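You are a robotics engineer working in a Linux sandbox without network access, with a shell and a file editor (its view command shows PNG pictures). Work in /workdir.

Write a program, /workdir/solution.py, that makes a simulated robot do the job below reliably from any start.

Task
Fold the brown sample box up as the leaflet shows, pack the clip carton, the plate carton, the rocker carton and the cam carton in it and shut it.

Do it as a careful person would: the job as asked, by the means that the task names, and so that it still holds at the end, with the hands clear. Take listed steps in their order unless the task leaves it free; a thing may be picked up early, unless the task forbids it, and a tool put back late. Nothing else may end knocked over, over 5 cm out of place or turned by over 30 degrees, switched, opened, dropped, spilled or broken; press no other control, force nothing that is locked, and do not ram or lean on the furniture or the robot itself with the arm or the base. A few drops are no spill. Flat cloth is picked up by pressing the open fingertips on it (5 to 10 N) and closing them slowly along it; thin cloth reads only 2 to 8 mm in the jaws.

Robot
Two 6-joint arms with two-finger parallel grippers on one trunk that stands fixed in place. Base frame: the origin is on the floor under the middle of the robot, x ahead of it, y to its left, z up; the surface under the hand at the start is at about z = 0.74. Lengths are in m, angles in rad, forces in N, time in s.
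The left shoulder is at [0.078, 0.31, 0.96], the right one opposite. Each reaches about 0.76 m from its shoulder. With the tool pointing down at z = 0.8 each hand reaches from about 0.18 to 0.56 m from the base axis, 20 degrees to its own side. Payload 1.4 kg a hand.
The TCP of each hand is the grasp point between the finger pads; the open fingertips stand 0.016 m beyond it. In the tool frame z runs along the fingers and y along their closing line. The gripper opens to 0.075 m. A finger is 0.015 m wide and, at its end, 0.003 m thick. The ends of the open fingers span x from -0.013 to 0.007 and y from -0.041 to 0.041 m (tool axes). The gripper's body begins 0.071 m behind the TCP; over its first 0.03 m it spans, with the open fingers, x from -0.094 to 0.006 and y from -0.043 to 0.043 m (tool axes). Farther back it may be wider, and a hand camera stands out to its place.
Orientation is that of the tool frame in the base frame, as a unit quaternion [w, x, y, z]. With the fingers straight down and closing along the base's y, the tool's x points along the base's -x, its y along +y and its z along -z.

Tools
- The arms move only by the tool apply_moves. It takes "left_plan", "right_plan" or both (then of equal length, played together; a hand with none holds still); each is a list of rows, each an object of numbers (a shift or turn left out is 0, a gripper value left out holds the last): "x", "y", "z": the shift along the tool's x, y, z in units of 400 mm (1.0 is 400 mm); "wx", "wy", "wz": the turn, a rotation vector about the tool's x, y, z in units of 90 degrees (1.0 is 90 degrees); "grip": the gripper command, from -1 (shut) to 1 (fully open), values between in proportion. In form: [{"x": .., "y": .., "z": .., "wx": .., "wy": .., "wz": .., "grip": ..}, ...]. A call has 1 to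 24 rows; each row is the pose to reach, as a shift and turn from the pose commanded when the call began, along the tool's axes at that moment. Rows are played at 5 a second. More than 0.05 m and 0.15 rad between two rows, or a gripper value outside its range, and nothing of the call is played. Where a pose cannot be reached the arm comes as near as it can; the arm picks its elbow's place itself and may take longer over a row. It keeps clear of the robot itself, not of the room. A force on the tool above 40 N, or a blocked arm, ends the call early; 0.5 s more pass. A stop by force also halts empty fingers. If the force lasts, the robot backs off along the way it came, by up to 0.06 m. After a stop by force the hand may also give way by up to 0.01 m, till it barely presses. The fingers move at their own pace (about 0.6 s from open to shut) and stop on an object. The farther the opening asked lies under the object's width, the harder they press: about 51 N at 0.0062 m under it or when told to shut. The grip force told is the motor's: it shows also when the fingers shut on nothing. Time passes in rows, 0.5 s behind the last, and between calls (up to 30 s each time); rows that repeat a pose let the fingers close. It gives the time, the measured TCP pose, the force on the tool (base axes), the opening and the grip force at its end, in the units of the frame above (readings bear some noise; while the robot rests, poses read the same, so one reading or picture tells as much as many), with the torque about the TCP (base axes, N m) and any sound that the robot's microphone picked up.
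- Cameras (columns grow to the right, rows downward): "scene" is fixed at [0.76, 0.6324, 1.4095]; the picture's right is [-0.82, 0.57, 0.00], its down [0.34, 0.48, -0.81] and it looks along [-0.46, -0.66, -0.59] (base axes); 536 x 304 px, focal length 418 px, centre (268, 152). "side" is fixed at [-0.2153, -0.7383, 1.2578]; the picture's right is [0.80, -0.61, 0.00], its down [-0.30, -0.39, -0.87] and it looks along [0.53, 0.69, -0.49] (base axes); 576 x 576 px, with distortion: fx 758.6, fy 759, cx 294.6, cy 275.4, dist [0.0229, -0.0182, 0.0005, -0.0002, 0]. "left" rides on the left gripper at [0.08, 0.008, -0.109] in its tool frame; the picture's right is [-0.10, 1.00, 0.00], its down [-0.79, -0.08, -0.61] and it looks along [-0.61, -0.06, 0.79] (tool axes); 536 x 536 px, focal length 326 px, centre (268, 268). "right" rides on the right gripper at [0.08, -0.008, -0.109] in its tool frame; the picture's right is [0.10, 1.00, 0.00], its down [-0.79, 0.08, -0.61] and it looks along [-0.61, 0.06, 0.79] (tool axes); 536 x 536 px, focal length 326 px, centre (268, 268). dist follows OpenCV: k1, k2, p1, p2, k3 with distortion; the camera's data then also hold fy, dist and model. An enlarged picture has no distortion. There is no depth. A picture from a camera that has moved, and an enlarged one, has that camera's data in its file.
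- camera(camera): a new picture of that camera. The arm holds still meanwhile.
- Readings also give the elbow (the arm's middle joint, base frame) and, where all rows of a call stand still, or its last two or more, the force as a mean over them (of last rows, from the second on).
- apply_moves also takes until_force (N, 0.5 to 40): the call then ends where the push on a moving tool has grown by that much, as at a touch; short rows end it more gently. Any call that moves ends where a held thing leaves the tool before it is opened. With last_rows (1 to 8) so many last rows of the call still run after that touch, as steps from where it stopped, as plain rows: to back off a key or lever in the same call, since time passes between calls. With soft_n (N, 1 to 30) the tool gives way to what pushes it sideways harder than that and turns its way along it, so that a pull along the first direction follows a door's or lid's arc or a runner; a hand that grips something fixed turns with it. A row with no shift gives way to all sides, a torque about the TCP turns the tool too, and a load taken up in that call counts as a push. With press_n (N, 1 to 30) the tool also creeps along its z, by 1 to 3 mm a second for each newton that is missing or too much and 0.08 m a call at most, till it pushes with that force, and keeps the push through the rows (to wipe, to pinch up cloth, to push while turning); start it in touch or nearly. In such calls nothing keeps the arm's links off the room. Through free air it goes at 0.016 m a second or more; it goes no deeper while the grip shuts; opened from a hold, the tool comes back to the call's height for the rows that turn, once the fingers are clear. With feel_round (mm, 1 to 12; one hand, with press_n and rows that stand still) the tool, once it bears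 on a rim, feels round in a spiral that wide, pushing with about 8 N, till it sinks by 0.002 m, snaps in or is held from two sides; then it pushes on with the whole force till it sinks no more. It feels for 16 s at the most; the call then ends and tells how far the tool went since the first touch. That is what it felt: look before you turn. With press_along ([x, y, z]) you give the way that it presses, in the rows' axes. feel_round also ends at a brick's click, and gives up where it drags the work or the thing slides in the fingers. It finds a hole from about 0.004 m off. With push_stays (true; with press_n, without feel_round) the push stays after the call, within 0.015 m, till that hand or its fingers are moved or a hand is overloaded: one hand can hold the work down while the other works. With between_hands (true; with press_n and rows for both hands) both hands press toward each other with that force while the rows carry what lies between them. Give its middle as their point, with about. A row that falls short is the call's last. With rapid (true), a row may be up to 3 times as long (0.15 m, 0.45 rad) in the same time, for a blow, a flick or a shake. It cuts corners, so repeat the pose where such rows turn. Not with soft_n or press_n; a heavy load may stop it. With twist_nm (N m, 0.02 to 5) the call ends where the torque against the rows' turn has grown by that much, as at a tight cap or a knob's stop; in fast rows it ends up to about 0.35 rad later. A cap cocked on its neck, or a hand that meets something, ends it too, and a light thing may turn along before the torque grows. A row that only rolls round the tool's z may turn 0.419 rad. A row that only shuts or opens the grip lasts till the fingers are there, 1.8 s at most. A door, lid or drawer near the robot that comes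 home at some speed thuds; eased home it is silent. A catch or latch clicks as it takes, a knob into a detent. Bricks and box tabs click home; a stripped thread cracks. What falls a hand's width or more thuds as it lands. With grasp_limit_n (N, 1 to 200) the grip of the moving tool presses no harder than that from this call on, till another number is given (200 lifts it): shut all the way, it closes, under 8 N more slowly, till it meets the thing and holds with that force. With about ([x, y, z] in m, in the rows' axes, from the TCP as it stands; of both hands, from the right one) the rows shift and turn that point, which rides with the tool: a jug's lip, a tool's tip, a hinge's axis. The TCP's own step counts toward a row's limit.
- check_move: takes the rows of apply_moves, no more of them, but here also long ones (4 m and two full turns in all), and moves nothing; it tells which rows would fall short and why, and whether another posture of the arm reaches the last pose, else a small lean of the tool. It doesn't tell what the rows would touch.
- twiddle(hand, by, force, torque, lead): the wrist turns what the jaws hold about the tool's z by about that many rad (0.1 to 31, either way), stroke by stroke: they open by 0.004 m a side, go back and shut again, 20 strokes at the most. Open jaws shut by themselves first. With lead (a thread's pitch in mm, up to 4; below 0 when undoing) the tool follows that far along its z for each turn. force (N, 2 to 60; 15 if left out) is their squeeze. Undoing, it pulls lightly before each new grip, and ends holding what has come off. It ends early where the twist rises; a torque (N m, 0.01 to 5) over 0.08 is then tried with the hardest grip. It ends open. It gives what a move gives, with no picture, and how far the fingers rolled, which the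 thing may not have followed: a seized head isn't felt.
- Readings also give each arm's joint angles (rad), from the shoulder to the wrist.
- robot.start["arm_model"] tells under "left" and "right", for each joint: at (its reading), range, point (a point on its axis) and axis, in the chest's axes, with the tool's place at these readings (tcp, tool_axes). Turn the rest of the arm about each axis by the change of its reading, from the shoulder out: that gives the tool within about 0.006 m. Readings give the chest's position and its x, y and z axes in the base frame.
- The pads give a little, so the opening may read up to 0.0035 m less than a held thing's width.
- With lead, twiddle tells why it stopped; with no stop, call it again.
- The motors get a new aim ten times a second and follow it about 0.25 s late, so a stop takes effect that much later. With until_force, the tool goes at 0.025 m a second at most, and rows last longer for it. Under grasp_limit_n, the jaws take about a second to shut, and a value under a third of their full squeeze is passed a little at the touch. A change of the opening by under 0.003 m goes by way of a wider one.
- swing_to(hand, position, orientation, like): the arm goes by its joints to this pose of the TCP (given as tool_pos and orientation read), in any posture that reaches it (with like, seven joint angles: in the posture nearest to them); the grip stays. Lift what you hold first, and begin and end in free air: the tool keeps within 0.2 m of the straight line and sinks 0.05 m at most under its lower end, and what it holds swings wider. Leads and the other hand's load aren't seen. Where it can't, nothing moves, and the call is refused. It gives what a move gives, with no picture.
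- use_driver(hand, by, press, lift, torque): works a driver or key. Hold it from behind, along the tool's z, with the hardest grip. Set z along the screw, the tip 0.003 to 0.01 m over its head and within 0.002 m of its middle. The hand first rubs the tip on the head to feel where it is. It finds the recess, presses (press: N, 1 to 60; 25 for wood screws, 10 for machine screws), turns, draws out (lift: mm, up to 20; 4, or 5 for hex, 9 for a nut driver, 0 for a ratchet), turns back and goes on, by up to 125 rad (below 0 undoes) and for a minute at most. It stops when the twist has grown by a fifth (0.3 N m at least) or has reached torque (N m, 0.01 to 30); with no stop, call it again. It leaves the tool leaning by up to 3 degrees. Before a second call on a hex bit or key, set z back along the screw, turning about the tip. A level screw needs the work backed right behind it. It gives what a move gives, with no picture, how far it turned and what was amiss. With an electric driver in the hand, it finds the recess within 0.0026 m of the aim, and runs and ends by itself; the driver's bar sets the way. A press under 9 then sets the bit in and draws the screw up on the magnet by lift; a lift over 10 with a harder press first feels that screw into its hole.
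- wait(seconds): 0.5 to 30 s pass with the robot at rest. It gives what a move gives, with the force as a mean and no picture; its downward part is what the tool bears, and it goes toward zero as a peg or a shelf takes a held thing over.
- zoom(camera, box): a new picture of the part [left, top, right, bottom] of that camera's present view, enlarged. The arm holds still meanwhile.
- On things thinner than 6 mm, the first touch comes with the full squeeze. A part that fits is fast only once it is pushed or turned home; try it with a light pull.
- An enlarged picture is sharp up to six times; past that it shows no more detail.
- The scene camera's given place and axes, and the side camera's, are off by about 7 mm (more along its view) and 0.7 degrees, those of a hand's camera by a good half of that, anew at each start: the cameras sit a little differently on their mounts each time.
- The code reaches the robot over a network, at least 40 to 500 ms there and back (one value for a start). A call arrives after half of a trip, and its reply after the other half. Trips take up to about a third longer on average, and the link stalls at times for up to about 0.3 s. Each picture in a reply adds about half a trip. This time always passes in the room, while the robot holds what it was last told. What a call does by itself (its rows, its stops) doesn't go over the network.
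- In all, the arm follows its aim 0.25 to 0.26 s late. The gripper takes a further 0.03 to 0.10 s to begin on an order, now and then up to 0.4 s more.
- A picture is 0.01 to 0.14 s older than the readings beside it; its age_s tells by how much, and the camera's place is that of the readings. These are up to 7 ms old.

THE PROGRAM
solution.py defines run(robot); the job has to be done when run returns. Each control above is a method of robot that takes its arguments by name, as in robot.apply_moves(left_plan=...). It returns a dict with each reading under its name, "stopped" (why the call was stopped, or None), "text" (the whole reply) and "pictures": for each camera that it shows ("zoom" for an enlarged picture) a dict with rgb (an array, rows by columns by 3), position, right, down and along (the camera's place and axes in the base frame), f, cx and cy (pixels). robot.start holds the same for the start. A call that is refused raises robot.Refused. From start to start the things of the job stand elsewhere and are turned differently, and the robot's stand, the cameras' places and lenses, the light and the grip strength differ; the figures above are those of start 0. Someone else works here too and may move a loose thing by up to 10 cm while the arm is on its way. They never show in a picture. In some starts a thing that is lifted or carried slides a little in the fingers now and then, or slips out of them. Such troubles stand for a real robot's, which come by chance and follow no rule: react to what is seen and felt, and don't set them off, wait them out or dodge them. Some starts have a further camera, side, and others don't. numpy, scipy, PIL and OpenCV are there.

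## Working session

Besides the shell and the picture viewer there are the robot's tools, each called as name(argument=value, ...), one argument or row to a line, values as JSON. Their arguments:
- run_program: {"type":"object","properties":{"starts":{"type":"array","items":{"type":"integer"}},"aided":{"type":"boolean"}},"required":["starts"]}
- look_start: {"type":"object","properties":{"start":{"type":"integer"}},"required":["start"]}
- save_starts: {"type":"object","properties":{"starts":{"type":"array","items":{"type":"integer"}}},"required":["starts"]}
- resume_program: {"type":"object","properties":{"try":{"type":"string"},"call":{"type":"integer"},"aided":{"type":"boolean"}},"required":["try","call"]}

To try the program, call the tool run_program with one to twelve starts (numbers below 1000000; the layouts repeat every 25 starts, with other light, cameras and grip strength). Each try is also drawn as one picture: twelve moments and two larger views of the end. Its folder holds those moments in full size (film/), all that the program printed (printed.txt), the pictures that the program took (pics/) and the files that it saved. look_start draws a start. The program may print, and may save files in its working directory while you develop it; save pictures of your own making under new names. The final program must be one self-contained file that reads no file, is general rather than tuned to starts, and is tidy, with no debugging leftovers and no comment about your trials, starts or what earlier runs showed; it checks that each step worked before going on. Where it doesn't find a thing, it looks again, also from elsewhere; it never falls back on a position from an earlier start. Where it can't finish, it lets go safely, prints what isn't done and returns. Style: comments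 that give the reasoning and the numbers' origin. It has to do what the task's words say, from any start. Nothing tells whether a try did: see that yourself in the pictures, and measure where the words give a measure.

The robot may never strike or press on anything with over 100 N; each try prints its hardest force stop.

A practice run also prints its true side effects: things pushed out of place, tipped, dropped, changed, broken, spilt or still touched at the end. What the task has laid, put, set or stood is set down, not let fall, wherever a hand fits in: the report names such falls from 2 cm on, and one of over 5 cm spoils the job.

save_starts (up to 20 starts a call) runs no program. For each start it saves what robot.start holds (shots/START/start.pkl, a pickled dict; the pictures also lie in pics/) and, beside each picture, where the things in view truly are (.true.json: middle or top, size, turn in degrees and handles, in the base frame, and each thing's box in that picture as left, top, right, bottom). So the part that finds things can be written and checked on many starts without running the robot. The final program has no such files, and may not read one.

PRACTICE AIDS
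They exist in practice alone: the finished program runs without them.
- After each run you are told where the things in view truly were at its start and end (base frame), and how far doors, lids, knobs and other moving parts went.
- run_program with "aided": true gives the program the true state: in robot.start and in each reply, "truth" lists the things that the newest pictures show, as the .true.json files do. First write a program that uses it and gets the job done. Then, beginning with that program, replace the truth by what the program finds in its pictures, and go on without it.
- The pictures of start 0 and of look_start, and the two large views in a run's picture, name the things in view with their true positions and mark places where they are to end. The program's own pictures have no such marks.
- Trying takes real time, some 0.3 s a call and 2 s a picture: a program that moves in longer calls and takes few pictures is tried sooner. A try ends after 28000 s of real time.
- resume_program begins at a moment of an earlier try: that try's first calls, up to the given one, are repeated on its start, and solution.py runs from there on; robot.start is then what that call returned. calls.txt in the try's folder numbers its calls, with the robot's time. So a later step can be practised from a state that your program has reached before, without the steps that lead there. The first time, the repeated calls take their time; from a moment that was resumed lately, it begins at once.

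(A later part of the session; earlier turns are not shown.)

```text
truly, at the end (base frame, m): brown sample box middle [0.4, -0.032, 0.741], turned 170.0 degrees; clip carton middle [0.442, -0.013, 0.753], turned 170.0 degrees; brown sample box inside top [0.4, -0.033, 0.743], turned 170.0 degrees; plate carton middle [0.371, 0.0, 0.753], turned -9.0 degrees; rocker carton middle [0.418, -0.066, 0.753], turned -10.0 degrees; cam carton middle [0.364, -0.06, 0.753], turned -10.0 degrees; leaflet middle [0.473, -0.352, 0.873], turned -137.0 degrees; brown sample box back wall middle [0.387, -0.108, 0.764], turned to 87.3 degrees (shut 90.0, open 0.0); brown sample box right back ear middle [0.337, -0.095, 0.764], turned to 89.5 degrees (shut 90.0, open 0.0); brown sample box left back ear middle [0.438, -0.113, 0.764], turned to 89.5 degrees (shut 90.0, open 0.0); cap nut middle [0.612, 0.308, 0.748], turned -135.0 degrees; brown sample box right front ear middle [0.365, 0.049, 0.764], turned to 89.6 degrees (shut 90.0, open 0.0); brown sample box wall top middle [0.413, 0.041, 0.787], turned to 78.9 degrees (shut 90.0, open 0.0); brown sample box lid middle [0.399, -0.039, 0.786], turned to 93.4 degrees (shut 90.0, open 0.0); brown sample box front wall middle [0.413, 0.044, 0.764], turned to 89.5 degrees (shut 90.0, open 0.0); brown sample box inner wall middle [0.412, 0.037, 0.766], turned to 100.0 degrees (shut 90.0, open 0.0)
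truly, parts that move: brown sample box front wall turns from 90 (shut) to 0 (open) degrees: -0 at the start, -0.1 to 92 on the way, 89.5 at the end; brown sample box wall top turns from 90 (shut) to 0 (open) degrees: -0 at the start, -0.1 to 79.4 on the way, 78.9 at the end; brown sample box left side turns from 90 (shut) to 0 (open) degrees: 0 at the start, 0 to 126.1 on the way, 89.9 at the end; brown sample box right side turns from 90 (shut) to 0 (open) degrees: 0 at the start, 0 to 130.5 on the way, 89.4 at the end; brown sample box left front ear turns from 90 (shut) to 0 (open) degrees: -0 at the start, -0.1 to 164.2 on the way, 89.6 at the end; brown sample box inner wall turns from 90 (shut) to 0 (open) degrees: 0 at the start, 0 to 123.4 on the way, 100 at the end; brown sample box right front ear turns from 90 (shut) to 0 (open) degrees: -0 at the start, -0 to 168.8 on the way, 89.6 at the end; brown sample box back wall turns from 90 (shut) to 0 (open) degrees: -0 at the start, -0.9 to 87.3 on the way, 87.3 at the end
Setback at the right lid wing: stopped in row 4 (right hand): the force on the tool passed its limit at 40 N (the readings are from after the stop); the commanded pose is now the measured one
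Setback: not found: plate carton
The box is folded, packed and shut.

start 270: the program ran to its end; ended at 2097 s after 1247 calls; force stops 0; side effects: none; picture: runs/078_start270/film.png
truly, at the start (base frame, m): brown sample box middle [0.289, -0.036, 0.741], turned 135.0 degrees; clip carton middle [0.666, 0.061, 0.75], turned -11.0 degrees; brown sample box inside top [0.288, -0.037, 0.743], turned 135.0 degrees; plate carton middle [0.533, 0.108, 0.75], turned -151.0 degrees; rocker carton middle [0.631, 0.185, 0.75], turned 161.0 degrees; cam carton middle [0.449, 0.168, 0.75], turned 164.0 degrees; brown sample box back wall middle [0.219, -0.106, 0.741], turned to -0.0 degrees (shut 90.0, open 0.0); brown sample box right side middle [0.219, 0.035, 0.741], turned to -0.0 degrees (shut 90.0, open 0.0); brown sample box left side middle [0.359, -0.106, 0.741], turned to 0.0 degrees (shut 90.0, open 0.0); brown sample box right back ear middle [0.15, -0.035, 0.741], turned to 0.0 degrees (shut 90.0, open 0.0); brown sample box front wall middle [0.36, 0.035, 0.741], turned to -0.0 degrees (shut 90.0, open 0.0); brown sample box left back ear middle [0.289, -0.175, 0.741], turned to 0.0 degrees (shut 90.0, open 0.0); brown sample box wall top middle [0.378, 0.053, 0.741], turned to -0.0 degrees (shut 90.0, open 0.0); brown sample box right front ear middle [0.292, 0.106, 0.741], turned to -0.0 degrees (shut 90.0, open 0.0); brown sample box left front ear middle [0.431, -0.034, 0.741], turned to -0.0 degrees (shut 90.0, open 0.0); brown sample box lid middle [0.152, -0.172, 0.741], turned to 0.0 degrees (shut 90.0, open 0.0)
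truly, at the end (base frame, m): brown sample box middle [0.317, 0.0, 0.741], turned 177.0 degrees; clip carton middle [0.28, -0.028, 0.753], turned -3.0 degrees; brown sample box inside top [0.317, -0.002, 0.743], turned 177.0 degrees; plate carton middle [0.287, 0.022, 0.753], turned 177.0 degrees; rocker carton middle [0.343, -0.037, 0.753], turned 179.0 degrees; cam carton middle [0.343, 0.019, 0.753], turned 177.0 degrees; leaflet middle [0.54, -0.24, 0.873], turned -136.0 degrees; brown sample box wall top middle [0.321, 0.073, 0.787], turned to 81.2 degrees (shut 90.0, open 0.0); brown sample box front wall middle [0.321, 0.076, 0.764], turned to 89.4 degrees (shut 90.0, open 0.0); brown sample box back wall middle [0.313, -0.078, 0.764], turned to 87.2 degrees (shut 90.0, open 0.0); brown sample box right front ear middle [0.272, 0.075, 0.764], turned to 89.6 degrees (shut 90.0, open 0.0); brown sample box inner wall middle [0.32, 0.069, 0.765], turned to 97.8 degrees (shut 90.0, open 0.0); brown sample box left back ear middle [0.364, -0.076, 0.764], turned to 89.5 degrees (shut 90.0, open 0.0); brown sample box lid flap middle [0.32, 0.065, 0.768], turned to 86.7 degrees (shut 90.0, open 0.0); brown sample box left front ear middle [0.368, 0.071, 0.764], turned to 89.6 degrees (shut 90.0, open 0.0); brown sample box right back ear middle [0.262, -0.071, 0.764], turned to 89.3 degrees (shut 90.0, open 0.0)
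truly, parts that move: brown sample box back wall turns from 90 (shut) to 0 (open) degrees: -0 at the start, -0.4 to 87.2 on the way, 87.2 at the end; brown sample box right side turns from 90 (shut) to 0 (open) degrees: -0 at the start, -0 to 135.1 on the way, 89.3 at the end; brown sample box left side turns from 90 (shut) to 0 (open) degrees: 0 at the start, 0 to 118.8 on the way, 90.5 at the end; brown sample box right back ear turns from 90 (shut) to 0 (open) degrees: 0 at the start, -1.5 to 172 on the way, 89.3 at the end; brown sample box front wall turns from 90 (shut) to 0 (open) degrees: -0 at the start, -0.1 to 94.6 on the way, 89.4 at the end; brown sample box left back ear turns from 90 (shut) to 0 (open) degrees: 0 at the start, 0 to 172 on the way, 89.5 at the end; brown sample box wall top turns from 90 (shut) to 0 (open) degrees: -0 at the start, -0.1 to 83 on the way, 81.2 at the end; brown sample box right front ear turns from 90 (shut) to 0 (open) degrees: -0 at the start, -1.4 to 170.8 on the way, 89.6 at the end
Setback at the plate carton: the fingers did not get to their place (lower)
Setback at the plate carton: the fingers did not get to their place (lower)
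Setback at the plate carton: the fingers did not get to their place (lower)
The box is folded, packed and shut.

start 272: the program ran to its end; ended at 1872 s after 1099 calls; force stops 0; side effects: none; picture: runs/078_start272/film.png
truly, at the start (base frame, m): brown sample box middle [0.259, -0.196, 0.741], turned 143.0 degrees; clip carton middle [0.58, 0.009, 0.75], turned 39.0 degrees; brown sample box inside top [0.258, -0.197, 0.743], turned 143.0 degrees; plate carton middle [0.534, 0.145, 0.75], turned 163.0 degrees; rocker carton middle [0.461, 0.028, 0.75], turned -7.0 degrees; cam carton middle [0.389, 0.122, 0.75], turned 11.0 degrees; leaflet middle [0.476, -0.288, 0.873], turned -131.0 degrees; brown sample box left front ear middle [0.399, -0.173, 0.741], turned to -0.0 degrees (shut 90.0, open 0.0); brown sample box front wall middle [0.318, -0.116, 0.741], turned to -0.0 degrees (shut 90.0, open 0.0); brown sample box wall top middle [0.334, -0.095, 0.741], turned to -0.0 degrees (shut 90.0, open 0.0); brown sample box left side middle [0.339, -0.255, 0.741], turned to 0.0 degrees (shut 90.0, open 0.0); brown sample box inner wall middle [0.349, -0.075, 0.741], turned to 0.0 degrees (shut 90.0, open 0.0); brown sample box right front ear middle [0.24, -0.055, 0.741], turned to -0.0 degrees (shut 90.0, open 0.0); brown sample box left back ear middle [0.28, -0.334, 0.741], turned to 0.0 degrees (shut 90.0, open 0.0); brown sample box right side middle [0.18, -0.137, 0.741], turned to 0.0 degrees (shut 90.0, open 0.0); brown sample box back wall middle [0.2, -0.275, 0.741], turned to -0.0 degrees (shut 90.0, open 0.0)
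truly, at the end (base frame, m): brown sample box middle [0.359, 0.004, 0.741], turned 178.0 degrees; clip carton middle [0.321, -0.027, 0.753], turned 180.0 degrees; brown sample box inside top [0.359, 0.002, 0.743], turned 178.0 degrees; plate carton middle [0.382, -0.029, 0.753], turned 178.0 degrees; rocker carton middle [0.39, 0.02, 0.753], turned -1.0 degrees; cam carton middle [0.321, 0.031, 0.753], turned -4.0 degrees; leaflet middle [0.483, -0.299, 0.873], turned -129.0 degrees; brown sample box wall top middle [0.361, 0.077, 0.787], turned to 77.7 degrees (shut 90.0, open 0.0); cap nut middle [0.576, 0.272, 0.748], turned -135.0 degrees; brown sample box right front ear middle [0.313, 0.079, 0.764], turned to 89.6 degrees (shut 90.0, open 0.0); brown sample box front wall middle [0.361, 0.081, 0.764], turned to 89.5 degrees (shut 90.0, open 0.0); brown sample box back wall middle [0.357, -0.073, 0.764], turned to 88.3 degrees (shut 90.0, open 0.0); brown sample box right back ear middle [0.306, -0.067, 0.764], turned to 91.4 degrees (shut 90.0, open 0.0); brown sample box inner wall middle [0.361, 0.074, 0.766], turned to 101.1 degrees (shut 90.0, open 0.0); brown sample box lid flap middle [0.361, 0.07, 0.769], turned to 88.3 degrees (shut 90.0, open 0.0); brown sample box left back ear middle [0.408, -0.071, 0.764], turned to 89.4 degrees (shut 90.0, open 0.0)
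truly, parts that move: brown sample box left front ear turns from 90 (shut) to 0 (open) degrees: -0 at the start, -0 to 161.8 on the way, 89.6 at the end; brown sample box front wall turns from 90 (shut) to 0 (open) degrees: -0 at the start, -0.1 to 94.3 on the way, 89.5 at the end; brown sample box wall top turns from 90 (shut) to 0 (open) degrees: -0 at the start, -0.1 to 79.7 on the way, 77.7 at the end; brown sample box left side turns from 90 (shut) to 0 (open) degrees: 0 at the start, 0 to 121.4 on the way, 89.1 at the end; brown sample box inner wall turns from 90 (shut) to 0 (open) degrees: 0 at the start, -0.3 to 135.1 on the way, 101.1 at the end; brown sample box right front ear turns from 90 (shut) to 0 (open) degrees: -0 at the start, -0 to 171.4 on the way, 89.6 at the end; brown sample box left back ear turns from 90 (shut) to 0 (open) degrees: 0 at the start, 0 to 172 on the way, 89.4 at the end; brown sample box right side turns from 90 (shut) to 0 (open) degrees: 0 at the start, 0 to 126.9 on the way, 89.1 at the end
Setback at the rocker carton: the rocker carton is not in the jaws
The box is folded, packed and shut.

start 285: the program ran to its end; ended at 1315 s after 805 calls; force stops 2, the hardest at 40 N; side effects: none; picture: runs/078_start285/film.png
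truly, at the start (base frame, m): brown sample box middle [0.292, -0.084, 0.741], turned 133.0 degrees; clip carton middle [0.547, 0.169, 0.75], turned -62.0 degrees; brown sample box inside top [0.291, -0.086, 0.743], turned 133.0 degrees; plate carton middle [0.689, 0.069, 0.75], turned -47.0 degrees; rocker carton middle [0.417, 0.129, 0.75], turned -44.0 degrees; cam carton middle [0.523, -0.07, 0.75], turned -24.0 degrees; brown sample box left side middle [0.36, -0.157, 0.741], turned to 0.0 degrees (shut 90.0, open 0.0); brown sample box back wall middle [0.219, -0.152, 0.741], turned to -0.0 degrees (shut 90.0, open 0.0); brown sample box left back ear middle [0.287, -0.224, 0.741], turned to 0.0 degrees (shut 90.0, open 0.0); brown sample box front wall middle [0.365, -0.017, 0.741], turned to -0.0 degrees (shut 90.0, open 0.0); brown sample box left front ear middle [0.434, -0.088, 0.741], turned to -0.0 degrees (shut 90.0, open 0.0); brown sample box right side middle [0.225, -0.012, 0.741], turned to 0.0 degrees (shut 90.0, open 0.0); brown sample box right front ear middle [0.3, 0.057, 0.741], turned to -0.0 degrees (shut 90.0, open 0.0); brown sample box wall top middle [0.384, 0.001, 0.741], turned to -0.0 degrees (shut 90.0, open 0.0); brown sample box right back ear middle [0.153, -0.079, 0.741], turned to 0.0 degrees (shut 90.0, open 0.0); brown sample box inner wall middle [0.403, 0.018, 0.741], turned to 0.0 degrees (shut 90.0, open 0.0)
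truly, at the end (base frame, m): brown sample box middle [0.359, -0.059, 0.741], turned 141.0 degrees; clip carton middle [0.569, 0.311, 0.75], turned 0.0 degrees; brown sample box inside top [0.357, -0.06, 0.743], turned 141.0 degrees; plate carton middle [0.689, 0.069, 0.75], turned -47.0 degrees; rocker carton middle [0.476, -0.127, 0.75], turned 0.0 degrees; cam carton middle [0.57, -0.11, 0.75], turned -38.0 degrees; leaflet middle [0.471, -0.34, 0.873], turned -134.0 degrees; brown sample box left lid wing middle [0.303, -0.267, 0.742], turned to 0.1 degrees (shut 90.0, open 0.0); brown sample box lid flap middle [0.179, -0.277, 0.741], turned to 0.0 degrees (shut 90.0, open 0.0); brown sample box lid middle [0.236, -0.208, 0.742], turned to -0.1 degrees (shut 90.0, open 0.0); brown sample box left back ear middle [0.352, -0.147, 0.764], turned to 92.7 degrees (shut 90.0, open 0.0); brown sample box back wall middle [0.295, -0.135, 0.742], turned to 0.1 degrees (shut 90.0, open 0.0); brown sample box left side middle [0.418, -0.108, 0.764], turned to 89.1 degrees (shut 90.0, open 0.0); brown sample box right lid wing middle [0.165, -0.154, 0.742], turned to 0.2 degrees (shut 90.0, open 0.0); brown sample box right back ear middle [0.273, -0.082, 0.764], turned to 91.7 degrees (shut 90.0, open 0.0); cap nut middle [0.647, 0.343, 0.748], turned -135.0 degrees
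truly, parts that move: brown sample box left side turns from 90 (shut) to 0 (open) degrees: 0 at the start, 0 to 135.9 on the way, 89.1 at the end; brown sample box back wall turns from 90 (shut) to 0 (open) degrees: -0 at the start, -0.1 to 0.2 on the way, 0.1 at the end; brown sample box left back ear turns from 90 (shut) to 0 (open) degrees: 0 at the start, -2.1 to 172 on the way, 92.7 at the end; brown sample box front wall turns from 90 (shut) to 0 (open) degrees: -0 at the start, -0.1 to 91.9 on the way, 89.4 at the end; brown sample box left front ear turns from 90 (shut) to 0 (open) degrees: -0 at the start, -2.1 to 170.1 on the way, 89.6 at the end; brown sample box right side turns from 90 (shut) to 0 (open) degrees: 0 at the start, 0 to 128.7 on the way, 88.9 at the end; brown sample box right front ear turns from 90 (shut) to 0 (open) degrees: -0 at the start, -0 to 172 on the way, 89.6 at the end; brown sample box wall top turns from 90 (shut) to 0 (open) degrees: -0 at the start, -0.1 to 81.6 on the way, 80.4 at the end
Setback at the right side: stopped in row 6 (right hand): the force on the tool passed its limit at 40 N (the readings are from after the stop); the commanded pose is now the measured one
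Setback at the right side: stopped in row 6 (right hand): the force on the tool passed its limit at 40 N (the readings are from after the stop); the commanded pose is now the measured one
Setback at the rocker carton: the fingers did not get to their place (down)
Setback at the rocker carton: the fingers did not get to their place (down)
Setback at the rocker carton: the fingers did not get to their place (down)
Setback at the rocker carton: the fingers did not get to their place (down)
Setback at the rocker carton: the fingers did not get to their place (down)
Setback at the rocker carton: the fingers did not get to their place (down)
Setback at the rocker carton: the fingers did not get to their place (down)
Setback at the rocker carton: the fingers did not get to their place (down)
Not done: the clip carton is not packed; the plate carton is not packed; the rocker carton is not packed; the cam carton is not packed; the right lid wing is not folded home; the left lid wing is not folded home; the lid flap is not folded home; the back wall is not folded home; the lid is not folded home

start 275: the program ran to its end; ended at 1603 s after 1043 calls; force stops 1, the hardest at 40 N; side effects: none; picture: runs/078_start275/film.png
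truly, at the start (base frame, m): brown sample box middle [0.317, -0.194, 0.741], turned 133.0 degrees; clip carton middle [0.49, -0.001, 0.75], turned 163.0 degrees; brown sample box inside top [0.315, -0.195, 0.743], turned 133.0 degrees; plate carton middle [0.35, 0.058, 0.75], turned -57.0 degrees; rocker carton middle [0.539, 0.073, 0.75], turned -168.0 degrees; cam carton middle [0.445, 0.105, 0.75], turned 134.0 degrees; brown sample box left side middle [0.384, -0.267, 0.741], turned to 0.0 degrees (shut 90.0, open 0.0); brown sample box back wall middle [0.244, -0.261, 0.741], turned to -0.0 degrees (shut 90.0, open 0.0); brown sample box left back ear middle [0.311, -0.333, 0.741], turned to 0.0 degrees (shut 90.0, open 0.0); leaflet middle [0.532, -0.296, 0.873], turned -138.0 degrees; brown sample box front wall middle [0.39, -0.127, 0.741], turned to -0.0 degrees (shut 90.0, open 0.0); brown sample box right side middle [0.25, -0.121, 0.741], turned to 0.0 degrees (shut 90.0, open 0.0); brown sample box left front ear middle [0.459, -0.198, 0.741], turned to -0.0 degrees (shut 90.0, open 0.0); brown sample box wall top middle [0.409, -0.109, 0.741], turned to -0.0 degrees (shut 90.0, open 0.0); brown sample box right back ear middle [0.177, -0.188, 0.741], turned to 0.0 degrees (shut 90.0, open 0.0); brown sample box inner wall middle [0.428, -0.092, 0.741], turned to 0.0 degrees (shut 90.0, open 0.0)
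truly, at the end (base frame, m): brown sample box middle [0.333, 0.028, 0.741], turned -162.0 degrees; clip carton middle [0.317, -0.013, 0.753], turned -161.0 degrees; brown sample box inside top [0.334, 0.027, 0.743], turned -162.0 degrees; plate carton middle [0.294, 0.042, 0.753], turned 20.0 degrees; rocker carton middle [0.372, 0.007, 0.753], turned -162.0 degrees; cam carton middle [0.36, 0.063, 0.753], turned -163.0 degrees; leaflet middle [0.536, -0.302, 0.873], turned -137.0 degrees; brown sample box wall top middle [0.31, 0.098, 0.787], turned to 81.0 degrees (shut 90.0, open 0.0); brown sample box left front ear middle [0.356, 0.113, 0.764], turned to 89.6 degrees (shut 90.0, open 0.0); brown sample box front wall middle [0.309, 0.101, 0.764], turned to 89.4 degrees (shut 90.0, open 0.0); brown sample box inner wall middle [0.311, 0.094, 0.765], turned to 98.0 degrees (shut 90.0, open 0.0); brown sample box lid flap middle [0.313, 0.09, 0.768], turned to 87.1 degrees (shut 90.0, open 0.0); brown sample box right front ear middle [0.264, 0.083, 0.764], turned to 89.6 degrees (shut 90.0, open 0.0); cap nut middle [0.612, 0.308, 0.748], turned -135.0 degrees; brown sample box right back ear middle [0.307, -0.057, 0.764], turned to 90.2 degrees (shut 90.0, open 0.0); brown sample box back wall middle [0.357, -0.045, 0.764], turned to 87.7 degrees (shut 90.0, open 0.0)
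truly, parts that move: brown sample box left side turns from 90 (shut) to 0 (open) degrees: 0 at the start, 0 to 127.3 on the way, 89.1 at the end; brown sample box back wall turns from 90 (shut) to 0 (open) degrees: -0 at the start, -0.3 to 87.7 on the way, 87.7 at the end; brown sample box left back ear turns from 90 (shut) to 0 (open) degrees: 0 at the start, -0.4 to 172 on the way, 90.2 at the end; brown sample box front wall turns from 90 (shut) to 0 (open) degrees: -0 at the start, -0.1 to 91.8 on the way, 89.4 at the end; brown sample box right side turns from 90 (shut) to 0 (open) degrees: 0 at the start, 0 to 132.6 on the way, 89.1 at the end; brown sample box left front ear turns from 90 (shut) to 0 (open) degrees: -0 at the start, -0.4 to 165.6 on the way, 89.6 at the end; brown sample box wall top turns from 90 (shut) to 0 (open) degrees: -0 at the start, -0.1 to 91.9 on the way, 81 at the end; brown sample box right back ear turns from 90 (shut) to 0 (open) degrees: 0 at the start, 0 to 172 on the way, 90.2 at the end
Setback at the right side: stopped in row 6 (right hand): the force on the tool passed its limit at 40 N (the readings are from after the stop); the commanded pose is now the measured one
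The box is folded, packed and shut.

start 276: the program ran to its end; ended at 1556 s after 991 calls; force stops 0; side effects: none; picture: runs/078_start276/film.png
truly, at the start (base frame, m): brown sample box middle [0.363, -0.128, 0.741], turned 132.0 degrees; clip carton middle [0.607, 0.066, 0.75], turned 123.0 degrees; brown sample box inside top [0.362, -0.129, 0.743], turned 132.0 degrees; plate carton middle [0.458, 0.108, 0.75], turned -107.0 degrees; rocker carton middle [0.611, -0.043, 0.75], turned 123.0 degrees; cam carton middle [0.587, 0.16, 0.75], turned -11.0 degrees; brown sample box right side middle [0.297, -0.054, 0.741], turned to 0.0 degrees (shut 90.0, open 0.0); brown sample box back wall middle [0.289, -0.194, 0.741], turned to -0.0 degrees (shut 90.0, open 0.0); brown sample box right back ear middle [0.224, -0.12, 0.741], turned to 0.0 degrees (shut 90.0, open 0.0); brown sample box front wall middle [0.437, -0.062, 0.741], turned to -0.0 degrees (shut 90.0, open 0.0); brown sample box left side middle [0.429, -0.202, 0.741], turned to 0.0 degrees (shut 90.0, open 0.0); brown sample box right front ear middle [0.373, 0.013, 0.741], turned to -0.0 degrees (shut 90.0, open 0.0); brown sample box left back ear middle [0.356, -0.268, 0.741], turned to 0.0 degrees (shut 90.0, open 0.0); brown sample box wall top middle [0.456, -0.045, 0.741], turned to -0.0 degrees (shut 90.0, open 0.0); brown sample box lid middle [0.219, -0.257, 0.741], turned to 0.0 degrees (shut 90.0, open 0.0); brown sample box right lid wing middle [0.158, -0.193, 0.741], turned to 0.0 degrees (shut 90.0, open 0.0)
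truly, at the end (base frame, m): brown sample box middle [0.353, 0.009, 0.741], turned 179.0 degrees; clip carton middle [0.323, -0.024, 0.753], turned -3.0 degrees; brown sample box inside top [0.353, 0.007, 0.743], turned 179.0 degrees; plate carton middle [0.323, 0.026, 0.753], turned -2.0 degrees; rocker carton middle [0.38, -0.027, 0.753], turned 179.0 degrees; cam carton middle [0.393, 0.037, 0.753], turned 4.0 degrees; leaflet middle [0.611, -0.274, 0.873], turned -137.0 degrees; brown sample box wall top middle [0.355, 0.082, 0.787], turned to 78.9 degrees (shut 90.0, open 0.0); brown sample box front wall middle [0.355, 0.086, 0.764], turned to 89.5 degrees (shut 90.0, open 0.0); brown sample box right front ear middle [0.306, 0.083, 0.764], turned to 89.6 degrees (shut 90.0, open 0.0); brown sample box inner wall middle [0.355, 0.079, 0.766], turned to 100.0 degrees (shut 90.0, open 0.0); brown sample box lid flap middle [0.354, 0.074, 0.768], turned to 87.1 degrees (shut 90.0, open 0.0); brown sample box left front ear middle [0.403, 0.081, 0.764], turned to 89.6 degrees (shut 90.0, open 0.0); brown sample box back wall middle [0.351, -0.069, 0.764], turned to 87.5 degrees (shut 90.0, open 0.0); brown sample box right back ear middle [0.3, -0.062, 0.764], turned to 91.6 degrees (shut 90.0, open 0.0); brown sample box left back ear middle [0.403, -0.065, 0.764], turned to 91.6 degrees (shut 90.0, open 0.0)
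truly, parts that move: brown sample box right side turns from 90 (shut) to 0 (open) degrees: 0 at the start, 0 to 134.8 on the way, 89.2 at the end; brown sample box back wall turns from 90 (shut) to 0 (open) degrees: -0 at the start, -0.3 to 87.5 on the way, 87.5 at the end; brown sample box right back ear turns from 90 (shut) to 0 (open) degrees: 0 at the start, -0.6 to 172 on the way, 91.6 at the end; brown sample box front wall turns from 90 (shut) to 0 (open) degrees: -0 at the start, -0.1 to 92.9 on the way, 89.5 at the end; brown sample box left side turns from 90 (shut) to 0 (open) degrees: 0 at the start, 0 to 126.6 on the way, 89.2 at the end; brown sample box right front ear turns from 90 (shut) to 0 (open) degrees: -0 at the start, -0.6 to 172 on the way, 89.6 at the end; brown sample box left back ear turns from 90 (shut) to 0 (open) degrees: 0 at the start, 0 to 172 on the way, 91.6 at the end; brown sample box wall top turns from 90 (shut) to 0 (open) degrees: -0 at the start, -0.1 to 79.4 on the way, 78.9 at the end
The box is folded, packed and shut.

start 277: the program ran to its end; ended at 1734 s after 999 calls; force stops 2, the hardest at 40 N; side effects: none; picture: runs/078_start277/film.png
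truly, at the start (base frame, m): brown sample box middle [0.364, -0.184, 0.741], turned 180.0 degrees; clip carton middle [0.63, 0.226, 0.75], turned 122.0 degrees; brown sample box inside top [0.364, -0.186, 0.743], turned 180.0 degrees; plate carton middle [0.537, 0.124, 0.75], turned -75.0 degrees; rocker carton middle [0.395, 0.051, 0.75], turned -22.0 degrees; cam carton middle [0.465, 0.154, 0.75], turned -69.0 degrees; brown sample box right side middle [0.265, -0.183, 0.741], turned to -0.0 degrees (shut 90.0, open 0.0); brown sample box right front ear middle [0.266, -0.082, 0.741], turned to -0.0 degrees (shut 90.0, open 0.0); cap nut middle [0.365, 0.41, 0.748], turned -90.0 degrees; brown sample box front wall middle [0.365, -0.085, 0.741], turned to -0.0 degrees (shut 90.0, open 0.0); brown sample box wall top middle [0.365, -0.059, 0.741], turned to -0.0 degrees (shut 90.0, open 0.0); brown sample box inner wall middle [0.365, -0.033, 0.741], turned to 0.0 degrees (shut 90.0, open 0.0); cap nut middle [0.365, 0.35, 0.748], turned -90.0 degrees; brown sample box right back ear middle [0.264, -0.282, 0.741], turned to 0.0 degrees (shut 90.0, open 0.0); module grid middle [0.37, 0.58, 0.744], turned -89.0 degrees; brown sample box back wall middle [0.363, -0.283, 0.741], turned to -0.0 degrees (shut 90.0, open 0.0)
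truly, at the end (base frame, m): brown sample box middle [0.392, -0.212, 0.741], turned -152.0 degrees; clip carton middle [0.353, -0.208, 0.753], turned 29.0 degrees; brown sample box inside top [0.393, -0.213, 0.743], turned -152.0 degrees; plate carton middle [0.432, -0.222, 0.753], turned -151.0 degrees; rocker carton middle [0.378, -0.256, 0.753], turned -152.0 degrees; cam carton middle [0.412, -0.167, 0.753], turned -151.0 degrees; cap nut middle [0.365, 0.35, 0.748], turned -90.0 degrees; brown sample box right back ear middle [0.382, -0.3, 0.764], turned to 90.2 degrees (shut 90.0, open 0.0); cap nut middle [0.365, 0.41, 0.748], turned -90.0 degrees; brown sample box right lid wing middle [0.331, -0.249, 0.768], turned to 91.1 degrees (shut 90.0, open 0.0); brown sample box right side middle [0.324, -0.248, 0.764], turned to 89.3 degrees (shut 90.0, open 0.0); dimmer knob middle [0.43, 0.35, 0.747], turned -90.0 degrees; lamp lens middle [0.43, 0.41, 0.746], turned -90.0 degrees; brown sample box back wall middle [0.429, -0.28, 0.764], turned to 87.3 degrees (shut 90.0, open 0.0); brown sample box lid middle [0.395, -0.218, 0.785], turned to 93.4 degrees (shut 90.0, open 0.0); brown sample box left back ear middle [0.472, -0.251, 0.764], turned to 90.2 degrees (shut 90.0, open 0.0)
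truly, parts that move: brown sample box right side turns from 90 (shut) to 0 (open) degrees: -0 at the start, -0 to 134.9 on the way, 89.3 at the end; brown sample box right front ear turns from 90 (shut) to 0 (open) degrees: -0 at the start, -0.6 to 161 on the way, 89.6 at the end; brown sample box front wall turns from 90 (shut) to 0 (open) degrees: -0 at the start, -0.2 to 92.4 on the way, 89.4 at the end; brown sample box wall top turns from 90 (shut) to 0 (open) degrees: -0 at the start, -0.1 to 83.8 on the way, 83.4 at the end; brown sample box inner wall turns from 90 (shut) to 0 (open) degrees: 0 at the start, 0 to 113.8 on the way, 95.6 at the end; brown sample box right back ear turns from 90 (shut) to 0 (open) degrees: 0 at the start, -0.6 to 172 on the way, 90.2 at the end; brown sample box back wall turns from 90 (shut) to 0 (open) degrees: -0 at the start, -0.3 to 87.3 on the way, 87.3 at the end; brown sample box left back ear turns from 90 (shut) to 0 (open) degrees: 0 at the start, 0 to 172 on the way, 90.2 at the end
Setback at the right lid wing: stopped in row 3 (right hand): the force on the tool passed its limit at 40 N (the readings are from after the stop); the commanded pose is now the measured one
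Setback at the right lid wing: stopped in row 4 (right hand): the force on the tool passed its limit at 40 N (the readings are from after the stop); the commanded pose is now the measured one
The box is folded, packed and shut.

start 280: the program ran to its end; ended at 1926 s after 1087 calls; force stops 0; side effects: none; picture: runs/078_start280/film.png
truly, at the start (base frame, m): brown sample box middle [0.428, -0.076, 0.741], turned 110.0 degrees; clip carton middle [0.644, 0.016, 0.75], turned -5.0 degrees; brown sample box inside top [0.427, -0.076, 0.743], turned 110.0 degrees; plate carton middle [0.539, 0.096, 0.75], turned -9.0 degrees; rocker carton middle [0.707, 0.223, 0.75], turned 46.0 degrees; cam carton middle [0.605, 0.178, 0.75], turned -88.0 degrees; brown sample box right lid wing middle [0.213, -0.061, 0.741], turned to 0.0 degrees (shut 90.0, open 0.0); brown sample box right back ear middle [0.301, -0.017, 0.741], turned to 0.0 degrees (shut 90.0, open 0.0); brown sample box lid middle [0.247, -0.143, 0.741], turned to -0.0 degrees (shut 90.0, open 0.0); brown sample box back wall middle [0.335, -0.11, 0.741], turned to -0.0 degrees (shut 90.0, open 0.0); brown sample box lid flap middle [0.163, -0.174, 0.741], turned to 0.0 degrees (shut 90.0, open 0.0); brown sample box right side middle [0.394, 0.017, 0.741], turned to 0.0 degrees (shut 90.0, open 0.0); brown sample box left lid wing middle [0.276, -0.228, 0.741], turned to 0.0 degrees (shut 90.0, open 0.0); brown sample box left back ear middle [0.37, -0.203, 0.741], turned to 0.0 degrees (shut 90.0, open 0.0); brown sample box left side middle [0.463, -0.169, 0.741], turned to -0.0 degrees (shut 90.0, open 0.0); brown sample box right front ear middle [0.489, 0.053, 0.741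], turned to -0.0 degrees (shut 90.0, open 0.0)
truly, at the end (base frame, m): brown sample box middle [0.359, -0.088, 0.741], turned -171.0 degrees; clip carton middle [0.329, -0.121, 0.753], turned 7.0 degrees; brown sample box inside top [0.36, -0.09, 0.743], turned -171.0 degrees; plate carton middle [0.399, -0.116, 0.753], turned 10.0 degrees; rocker carton middle [0.389, -0.055, 0.753], turned 8.0 degrees; cam carton middle [0.325, -0.065, 0.753], turned -171.0 degrees; brown sample box right back ear middle [0.32, -0.168, 0.764], turned to 89.7 degrees (shut 90.0, open 0.0); brown sample box back wall middle [0.371, -0.165, 0.764], turned to 87.3 degrees (shut 90.0, open 0.0); brown sample box left back ear middle [0.421, -0.153, 0.763], turned to 89.5 degrees (shut 90.0, open 0.0); brown sample box lid middle [0.361, -0.095, 0.785], turned to 93.9 degrees (shut 90.0, open 0.0); brown sample box right lid wing middle [0.289, -0.103, 0.768], turned to 89.7 degrees (shut 90.0, open 0.0); brown sample box right side middle [0.284, -0.1, 0.764], turned to 89.3 degrees (shut 90.0, open 0.0); leaflet middle [0.628, -0.296, 0.873], turned -127.0 degrees; brown sample box left lid wing middle [0.431, -0.082, 0.768], turned to 91.3 degrees (shut 90.0, open 0.0); brown sample box left side middle [0.435, -0.077, 0.764], turned to 90.9 degrees (shut 90.0, open 0.0); brown sample box wall top middle [0.348, -0.015, 0.787], turned to 83.3 degrees (shut 90.0, open 0.0)
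truly, parts that move: brown sample box right lid wing turns from 90 (shut) to 0 (open) degrees: 0 at the start, 0 to 122.1 on the way, 89.7 at the end; brown sample box right back ear turns from 90 (shut) to 0 (open) degrees: 0 at the start, 0 to 171.9 on the way, 89.7 at the end; brown sample box lid turns from 90 (shut) to 0 (open) degrees: -0 at the start, -0.9 to 93.9 on the way, 93.9 at the end; brown sample box back wall turns from 90 (shut) to 0 (open) degrees: -0 at the start, -0.3 to 87.3 on the way, 87.3 at the end; brown sample box lid flap turns from 90 (shut) to 0 (open) degrees: 0 at the start, 0 to 104.1 on the way, 85.7 at the end; brown sample box right side turns from 90 (shut) to 0 (open) degrees: 0 at the start, 0 to 124.7 on the way, 89.3 at the end; brown sample box left lid wing turns from 90 (shut) to 0 (open) degrees: 0 at the start, 0 to 126.7 on the way, 91.3 at the end; brown sample box left back ear turns from 90 (shut) to 0 (open) degrees: 0 at the start, 0 to 172 on the way, 89.5 at the end
The box is folded, packed and shut.

start 284: the program ran to its end; ended at 1936 s after 1042 calls; force stops 0; side effects: none; picture: runs/078_start284/film.png
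truly, at the start (base frame, m): brown sample box middle [0.518, -0.032, 0.742], turned 128.0 degrees; clip carton middle [0.496, 0.16, 0.75], turned -147.0 degrees; brown sample box inside top [0.517, -0.033, 0.743], turned 128.0 degrees; plate carton middle [0.698, 0.14, 0.75], turned 147.0 degrees; rocker carton middle [0.583, 0.202, 0.75], turned 82.0 degrees; cam carton middle [0.646, 0.255, 0.75], turned -18.0 degrees; brown sample box right lid wing middle [0.309, -0.082, 0.742], turned to 0.0 degrees (shut 90.0, open 0.0); brown sample box right back ear middle [0.38, -0.014, 0.742], turned to 0.0 degrees (shut 90.0, open 0.0); brown sample box lid middle [0.366, -0.15, 0.742], turned to 0.0 degrees (shut 90.0, open 0.0); brown sample box lid flap middle [0.295, -0.205, 0.742], turned to 0.0 degrees (shut 90.0, open 0.0); brown sample box back wall middle [0.44, -0.093, 0.742], turned to -0.0 degrees (shut 90.0, open 0.0); brown sample box right side middle [0.458, 0.046, 0.742], turned to 0.0 degrees (shut 90.0, open 0.0); brown sample box left lid wing middle [0.418, -0.223, 0.742], turned to 0.0 degrees (shut 90.0, open 0.0); brown sample box right front ear middle [0.538, 0.109, 0.741], turned to -0.0 degrees (shut 90.0, open 0.0); brown sample box left back ear middle [0.501, -0.171, 0.742], turned to 0.0 degrees (shut 90.0, open 0.0); brown sample box left side middle [0.579, -0.11, 0.742], turned to -0.0 degrees (shut 90.0, open 0.0)
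truly, at the end (base frame, m): brown sample box middle [0.402, -0.056, 0.741], turned 162.0 degrees; clip carton middle [0.379, -0.019, 0.753], turned 162.0 degrees; brown sample box inside top [0.402, -0.058, 0.743], turned 162.0 degrees; plate carton middle [0.437, -0.038, 0.753], turned 161.0 degrees; rocker carton middle [0.357, -0.073, 0.753], turned -19.0 degrees; cam carton middle [0.424, -0.096, 0.753], turned -18.0 degrees; leaflet middle [0.586, -0.307, 0.873], turned -131.0 degrees; brown sample box back wall middle [0.378, -0.13, 0.764], turned to 87.2 degrees (shut 90.0, open 0.0); brown sample box left back ear middle [0.428, -0.142, 0.764], turned to 89.4 degrees (shut 90.0, open 0.0); brown sample box right back ear middle [0.33, -0.11, 0.764], turned to 89.4 degrees (shut 90.0, open 0.0); brown sample box lid middle [0.4, -0.063, 0.786], turned to 93.3 degrees (shut 90.0, open 0.0); brown sample box left lid wing middle [0.469, -0.083, 0.769], turned to 90.6 degrees (shut 90.0, open 0.0); brown sample box right lid wing middle [0.332, -0.038, 0.769], turned to 90.4 degrees (shut 90.0, open 0.0); brown sample box left side middle [0.475, -0.08, 0.764], turned to 89.2 degrees (shut 90.0, open 0.0); brown sample box right side middle [0.329, -0.032, 0.764], turned to 89.2 degrees (shut 90.0, open 0.0); brown sample box right front ear middle [0.379, 0.029, 0.764], turned to 89.6 degrees (shut 90.0, open 0.0)
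truly, parts that move: brown sample box right lid wing turns from 90 (shut) to 0 (open) degrees: 0 at the start, 0 to 119.5 on the way, 90.4 at the end; brown sample box right back ear turns from 90 (shut) to 0 (open) degrees: 0 at the start, 0 to 172 on the way, 89.4 at the end; brown sample box lid turns from 90 (shut) to 0 (open) degrees: 0 at the start, -3.5 to 93.3 on the way, 93.3 at the end; brown sample box lid flap turns from 90 (shut) to 0 (open) degrees: 0 at the start, 0 to 99.3 on the way, 86.2 at the end; brown sample box back wall turns from 90 (shut) to 0 (open) degrees: -0 at the start, -0.4 to 87.2 on the way, 87.2 at the end; brown sample box right side turns from 90 (shut) to 0 (open) degrees: 0 at the start, 0 to 128.4 on the way, 89.2 at the end; brown sample box left lid wing turns from 90 (shut) to 0 (open) degrees: 0 at the start, 0 to 123.6 on the way, 90.6 at the end; brown sample box right front ear turns from 90 (shut) to 0 (open) degrees: -0 at the start, -0 to 172 on the way, 89.6 at the end
Setback at the rocker carton: the rocker carton is gone
The box is folded, packed and shut.

start 298: the program ran to its end; ended at 1494 s after 991 calls; force stops 2, the hardest at 40 N; side effects: none; picture: runs/078_start298/film.png
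truly, at the start (base frame, m): brown sample box middle [0.364, -0.167, 0.741], turned 155.0 degrees; clip carton middle [0.591, 0.183, 0.75], turned -170.0 degrees; brown sample box inside top [0.363, -0.169, 0.743], turned 155.0 degrees; plate carton middle [0.33, 0.151, 0.75], turned -35.0 degrees; rocker carton middle [0.426, 0.077, 0.75], turned 82.0 degrees; cam carton middle [0.351, 0.243, 0.75], turned -81.0 degrees; brown sample box right side middle [0.274, -0.125, 0.741], turned to 0.0 degrees (shut 90.0, open 0.0); brown sample box right front ear middle [0.318, -0.033, 0.741], turned to -0.0 degrees (shut 90.0, open 0.0); brown sample box front wall middle [0.406, -0.077, 0.741], turned to -0.0 degrees (shut 90.0, open 0.0); brown sample box wall top middle [0.418, -0.054, 0.741], turned to -0.0 degrees (shut 90.0, open 0.0); brown sample box inner wall middle [0.428, -0.031, 0.741], turned to 0.0 degrees (shut 90.0, open 0.0); brown sample box right back ear middle [0.233, -0.214, 0.741], turned to 0.0 degrees (shut 90.0, open 0.0); brown sample box back wall middle [0.322, -0.257, 0.741], turned to -0.0 degrees (shut 90.0, open 0.0); brown sample box left side middle [0.454, -0.209, 0.741], turned to -0.0 degrees (shut 90.0, open 0.0); brown sample box left front ear middle [0.497, -0.117, 0.741], turned to -0.0 degrees (shut 90.0, open 0.0); brown sample box left back ear middle [0.412, -0.299, 0.741], turned to 0.0 degrees (shut 90.0, open 0.0)
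truly, at the end (base frame, m): brown sample box middle [0.336, -0.204, 0.741], turned -161.0 degrees; clip carton middle [0.354, -0.168, 0.753], turned -160.0 degrees; brown sample box inside top [0.337, -0.205, 0.743], turned -161.0 degrees; plate carton middle [0.321, -0.245, 0.753], turned -161.0 degrees; rocker carton middle [0.375, -0.227, 0.753], turned 19.0 degrees; cam carton middle [0.297, -0.193, 0.753], turned -161.0 degrees; brown sample box right back ear middle [0.311, -0.289, 0.764], turned to 89.9 degrees (shut 90.0, open 0.0); cap nut middle [0.315, 0.4, 0.748], turned -90.0 degrees; brown sample box back wall middle [0.361, -0.277, 0.764], turned to 87.7 degrees (shut 90.0, open 0.0); dimmer knob middle [0.38, 0.4, 0.747], turned -90.0 degrees; brown sample box lid middle [0.338, -0.21, 0.786], turned to 93.0 degrees (shut 90.0, open 0.0); brown sample box right lid wing middle [0.27, -0.231, 0.768], turned to 90.9 degrees (shut 90.0, open 0.0); lamp lens middle [0.38, 0.46, 0.746], turned -90.0 degrees; brown sample box left back ear middle [0.408, -0.257, 0.764], turned to 89.4 degrees (shut 90.0, open 0.0); brown sample box right side middle [0.264, -0.228, 0.764], turned to 89.2 degrees (shut 90.0, open 0.0); rocker middle [0.455, 0.353, 0.747], turned -84.0 degrees
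truly, parts that move: brown sample box right side turns from 90 (shut) to 0 (open) degrees: 0 at the start, 0 to 119.7 on the way, 89.2 at the end; brown sample box right front ear turns from 90 (shut) to 0 (open) degrees: -0 at the start, -0 to 161.2 on the way, 89.6 at the end; brown sample box front wall turns from 90 (shut) to 0 (open) degrees: -0 at the start, -0.1 to 91.9 on the way, 89.4 at the end; brown sample box wall top turns from 90 (shut) to 0 (open) degrees: -0 at the start, -0.1 to 88.2 on the way, 86.8 at the end; brown sample box inner wall turns from 90 (shut) to 0 (open) degrees: 0 at the start, 0 to 121.6 on the way, 92.3 at the end; brown sample box right back ear turns from 90 (shut) to 0 (open) degrees: 0 at the start, 0 to 172 on the way, 89.9 at the end; brown sample box back wall turns from 90 (shut) to 0 (open) degrees: -0 at the start, -0.3 to 87.7 on the way, 87.7 at the end; brown sample box left side turns from 90 (shut) to 0 (open) degrees: -0 at the start, -0 to 133.7 on the way, 90.7 at the end
Setback at the right side: stopped in row 2 (right hand): the force on the tool passed its limit at 40 N (the readings are from after the stop); the commanded pose is now the measured one
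Setback at the right side: stopped in row 6 (right hand): the force on the tool passed its limit at 40 N (the readings are from after the stop); the commanded pose is now the measured one
Setback at the left back ear: the box has been moved
Setback at the left lid wing: stopped in row 6 (right hand): the arm was blocked (hand on something outside); the commanded pose is now the measured one
The box is folded, packed and shut.
```

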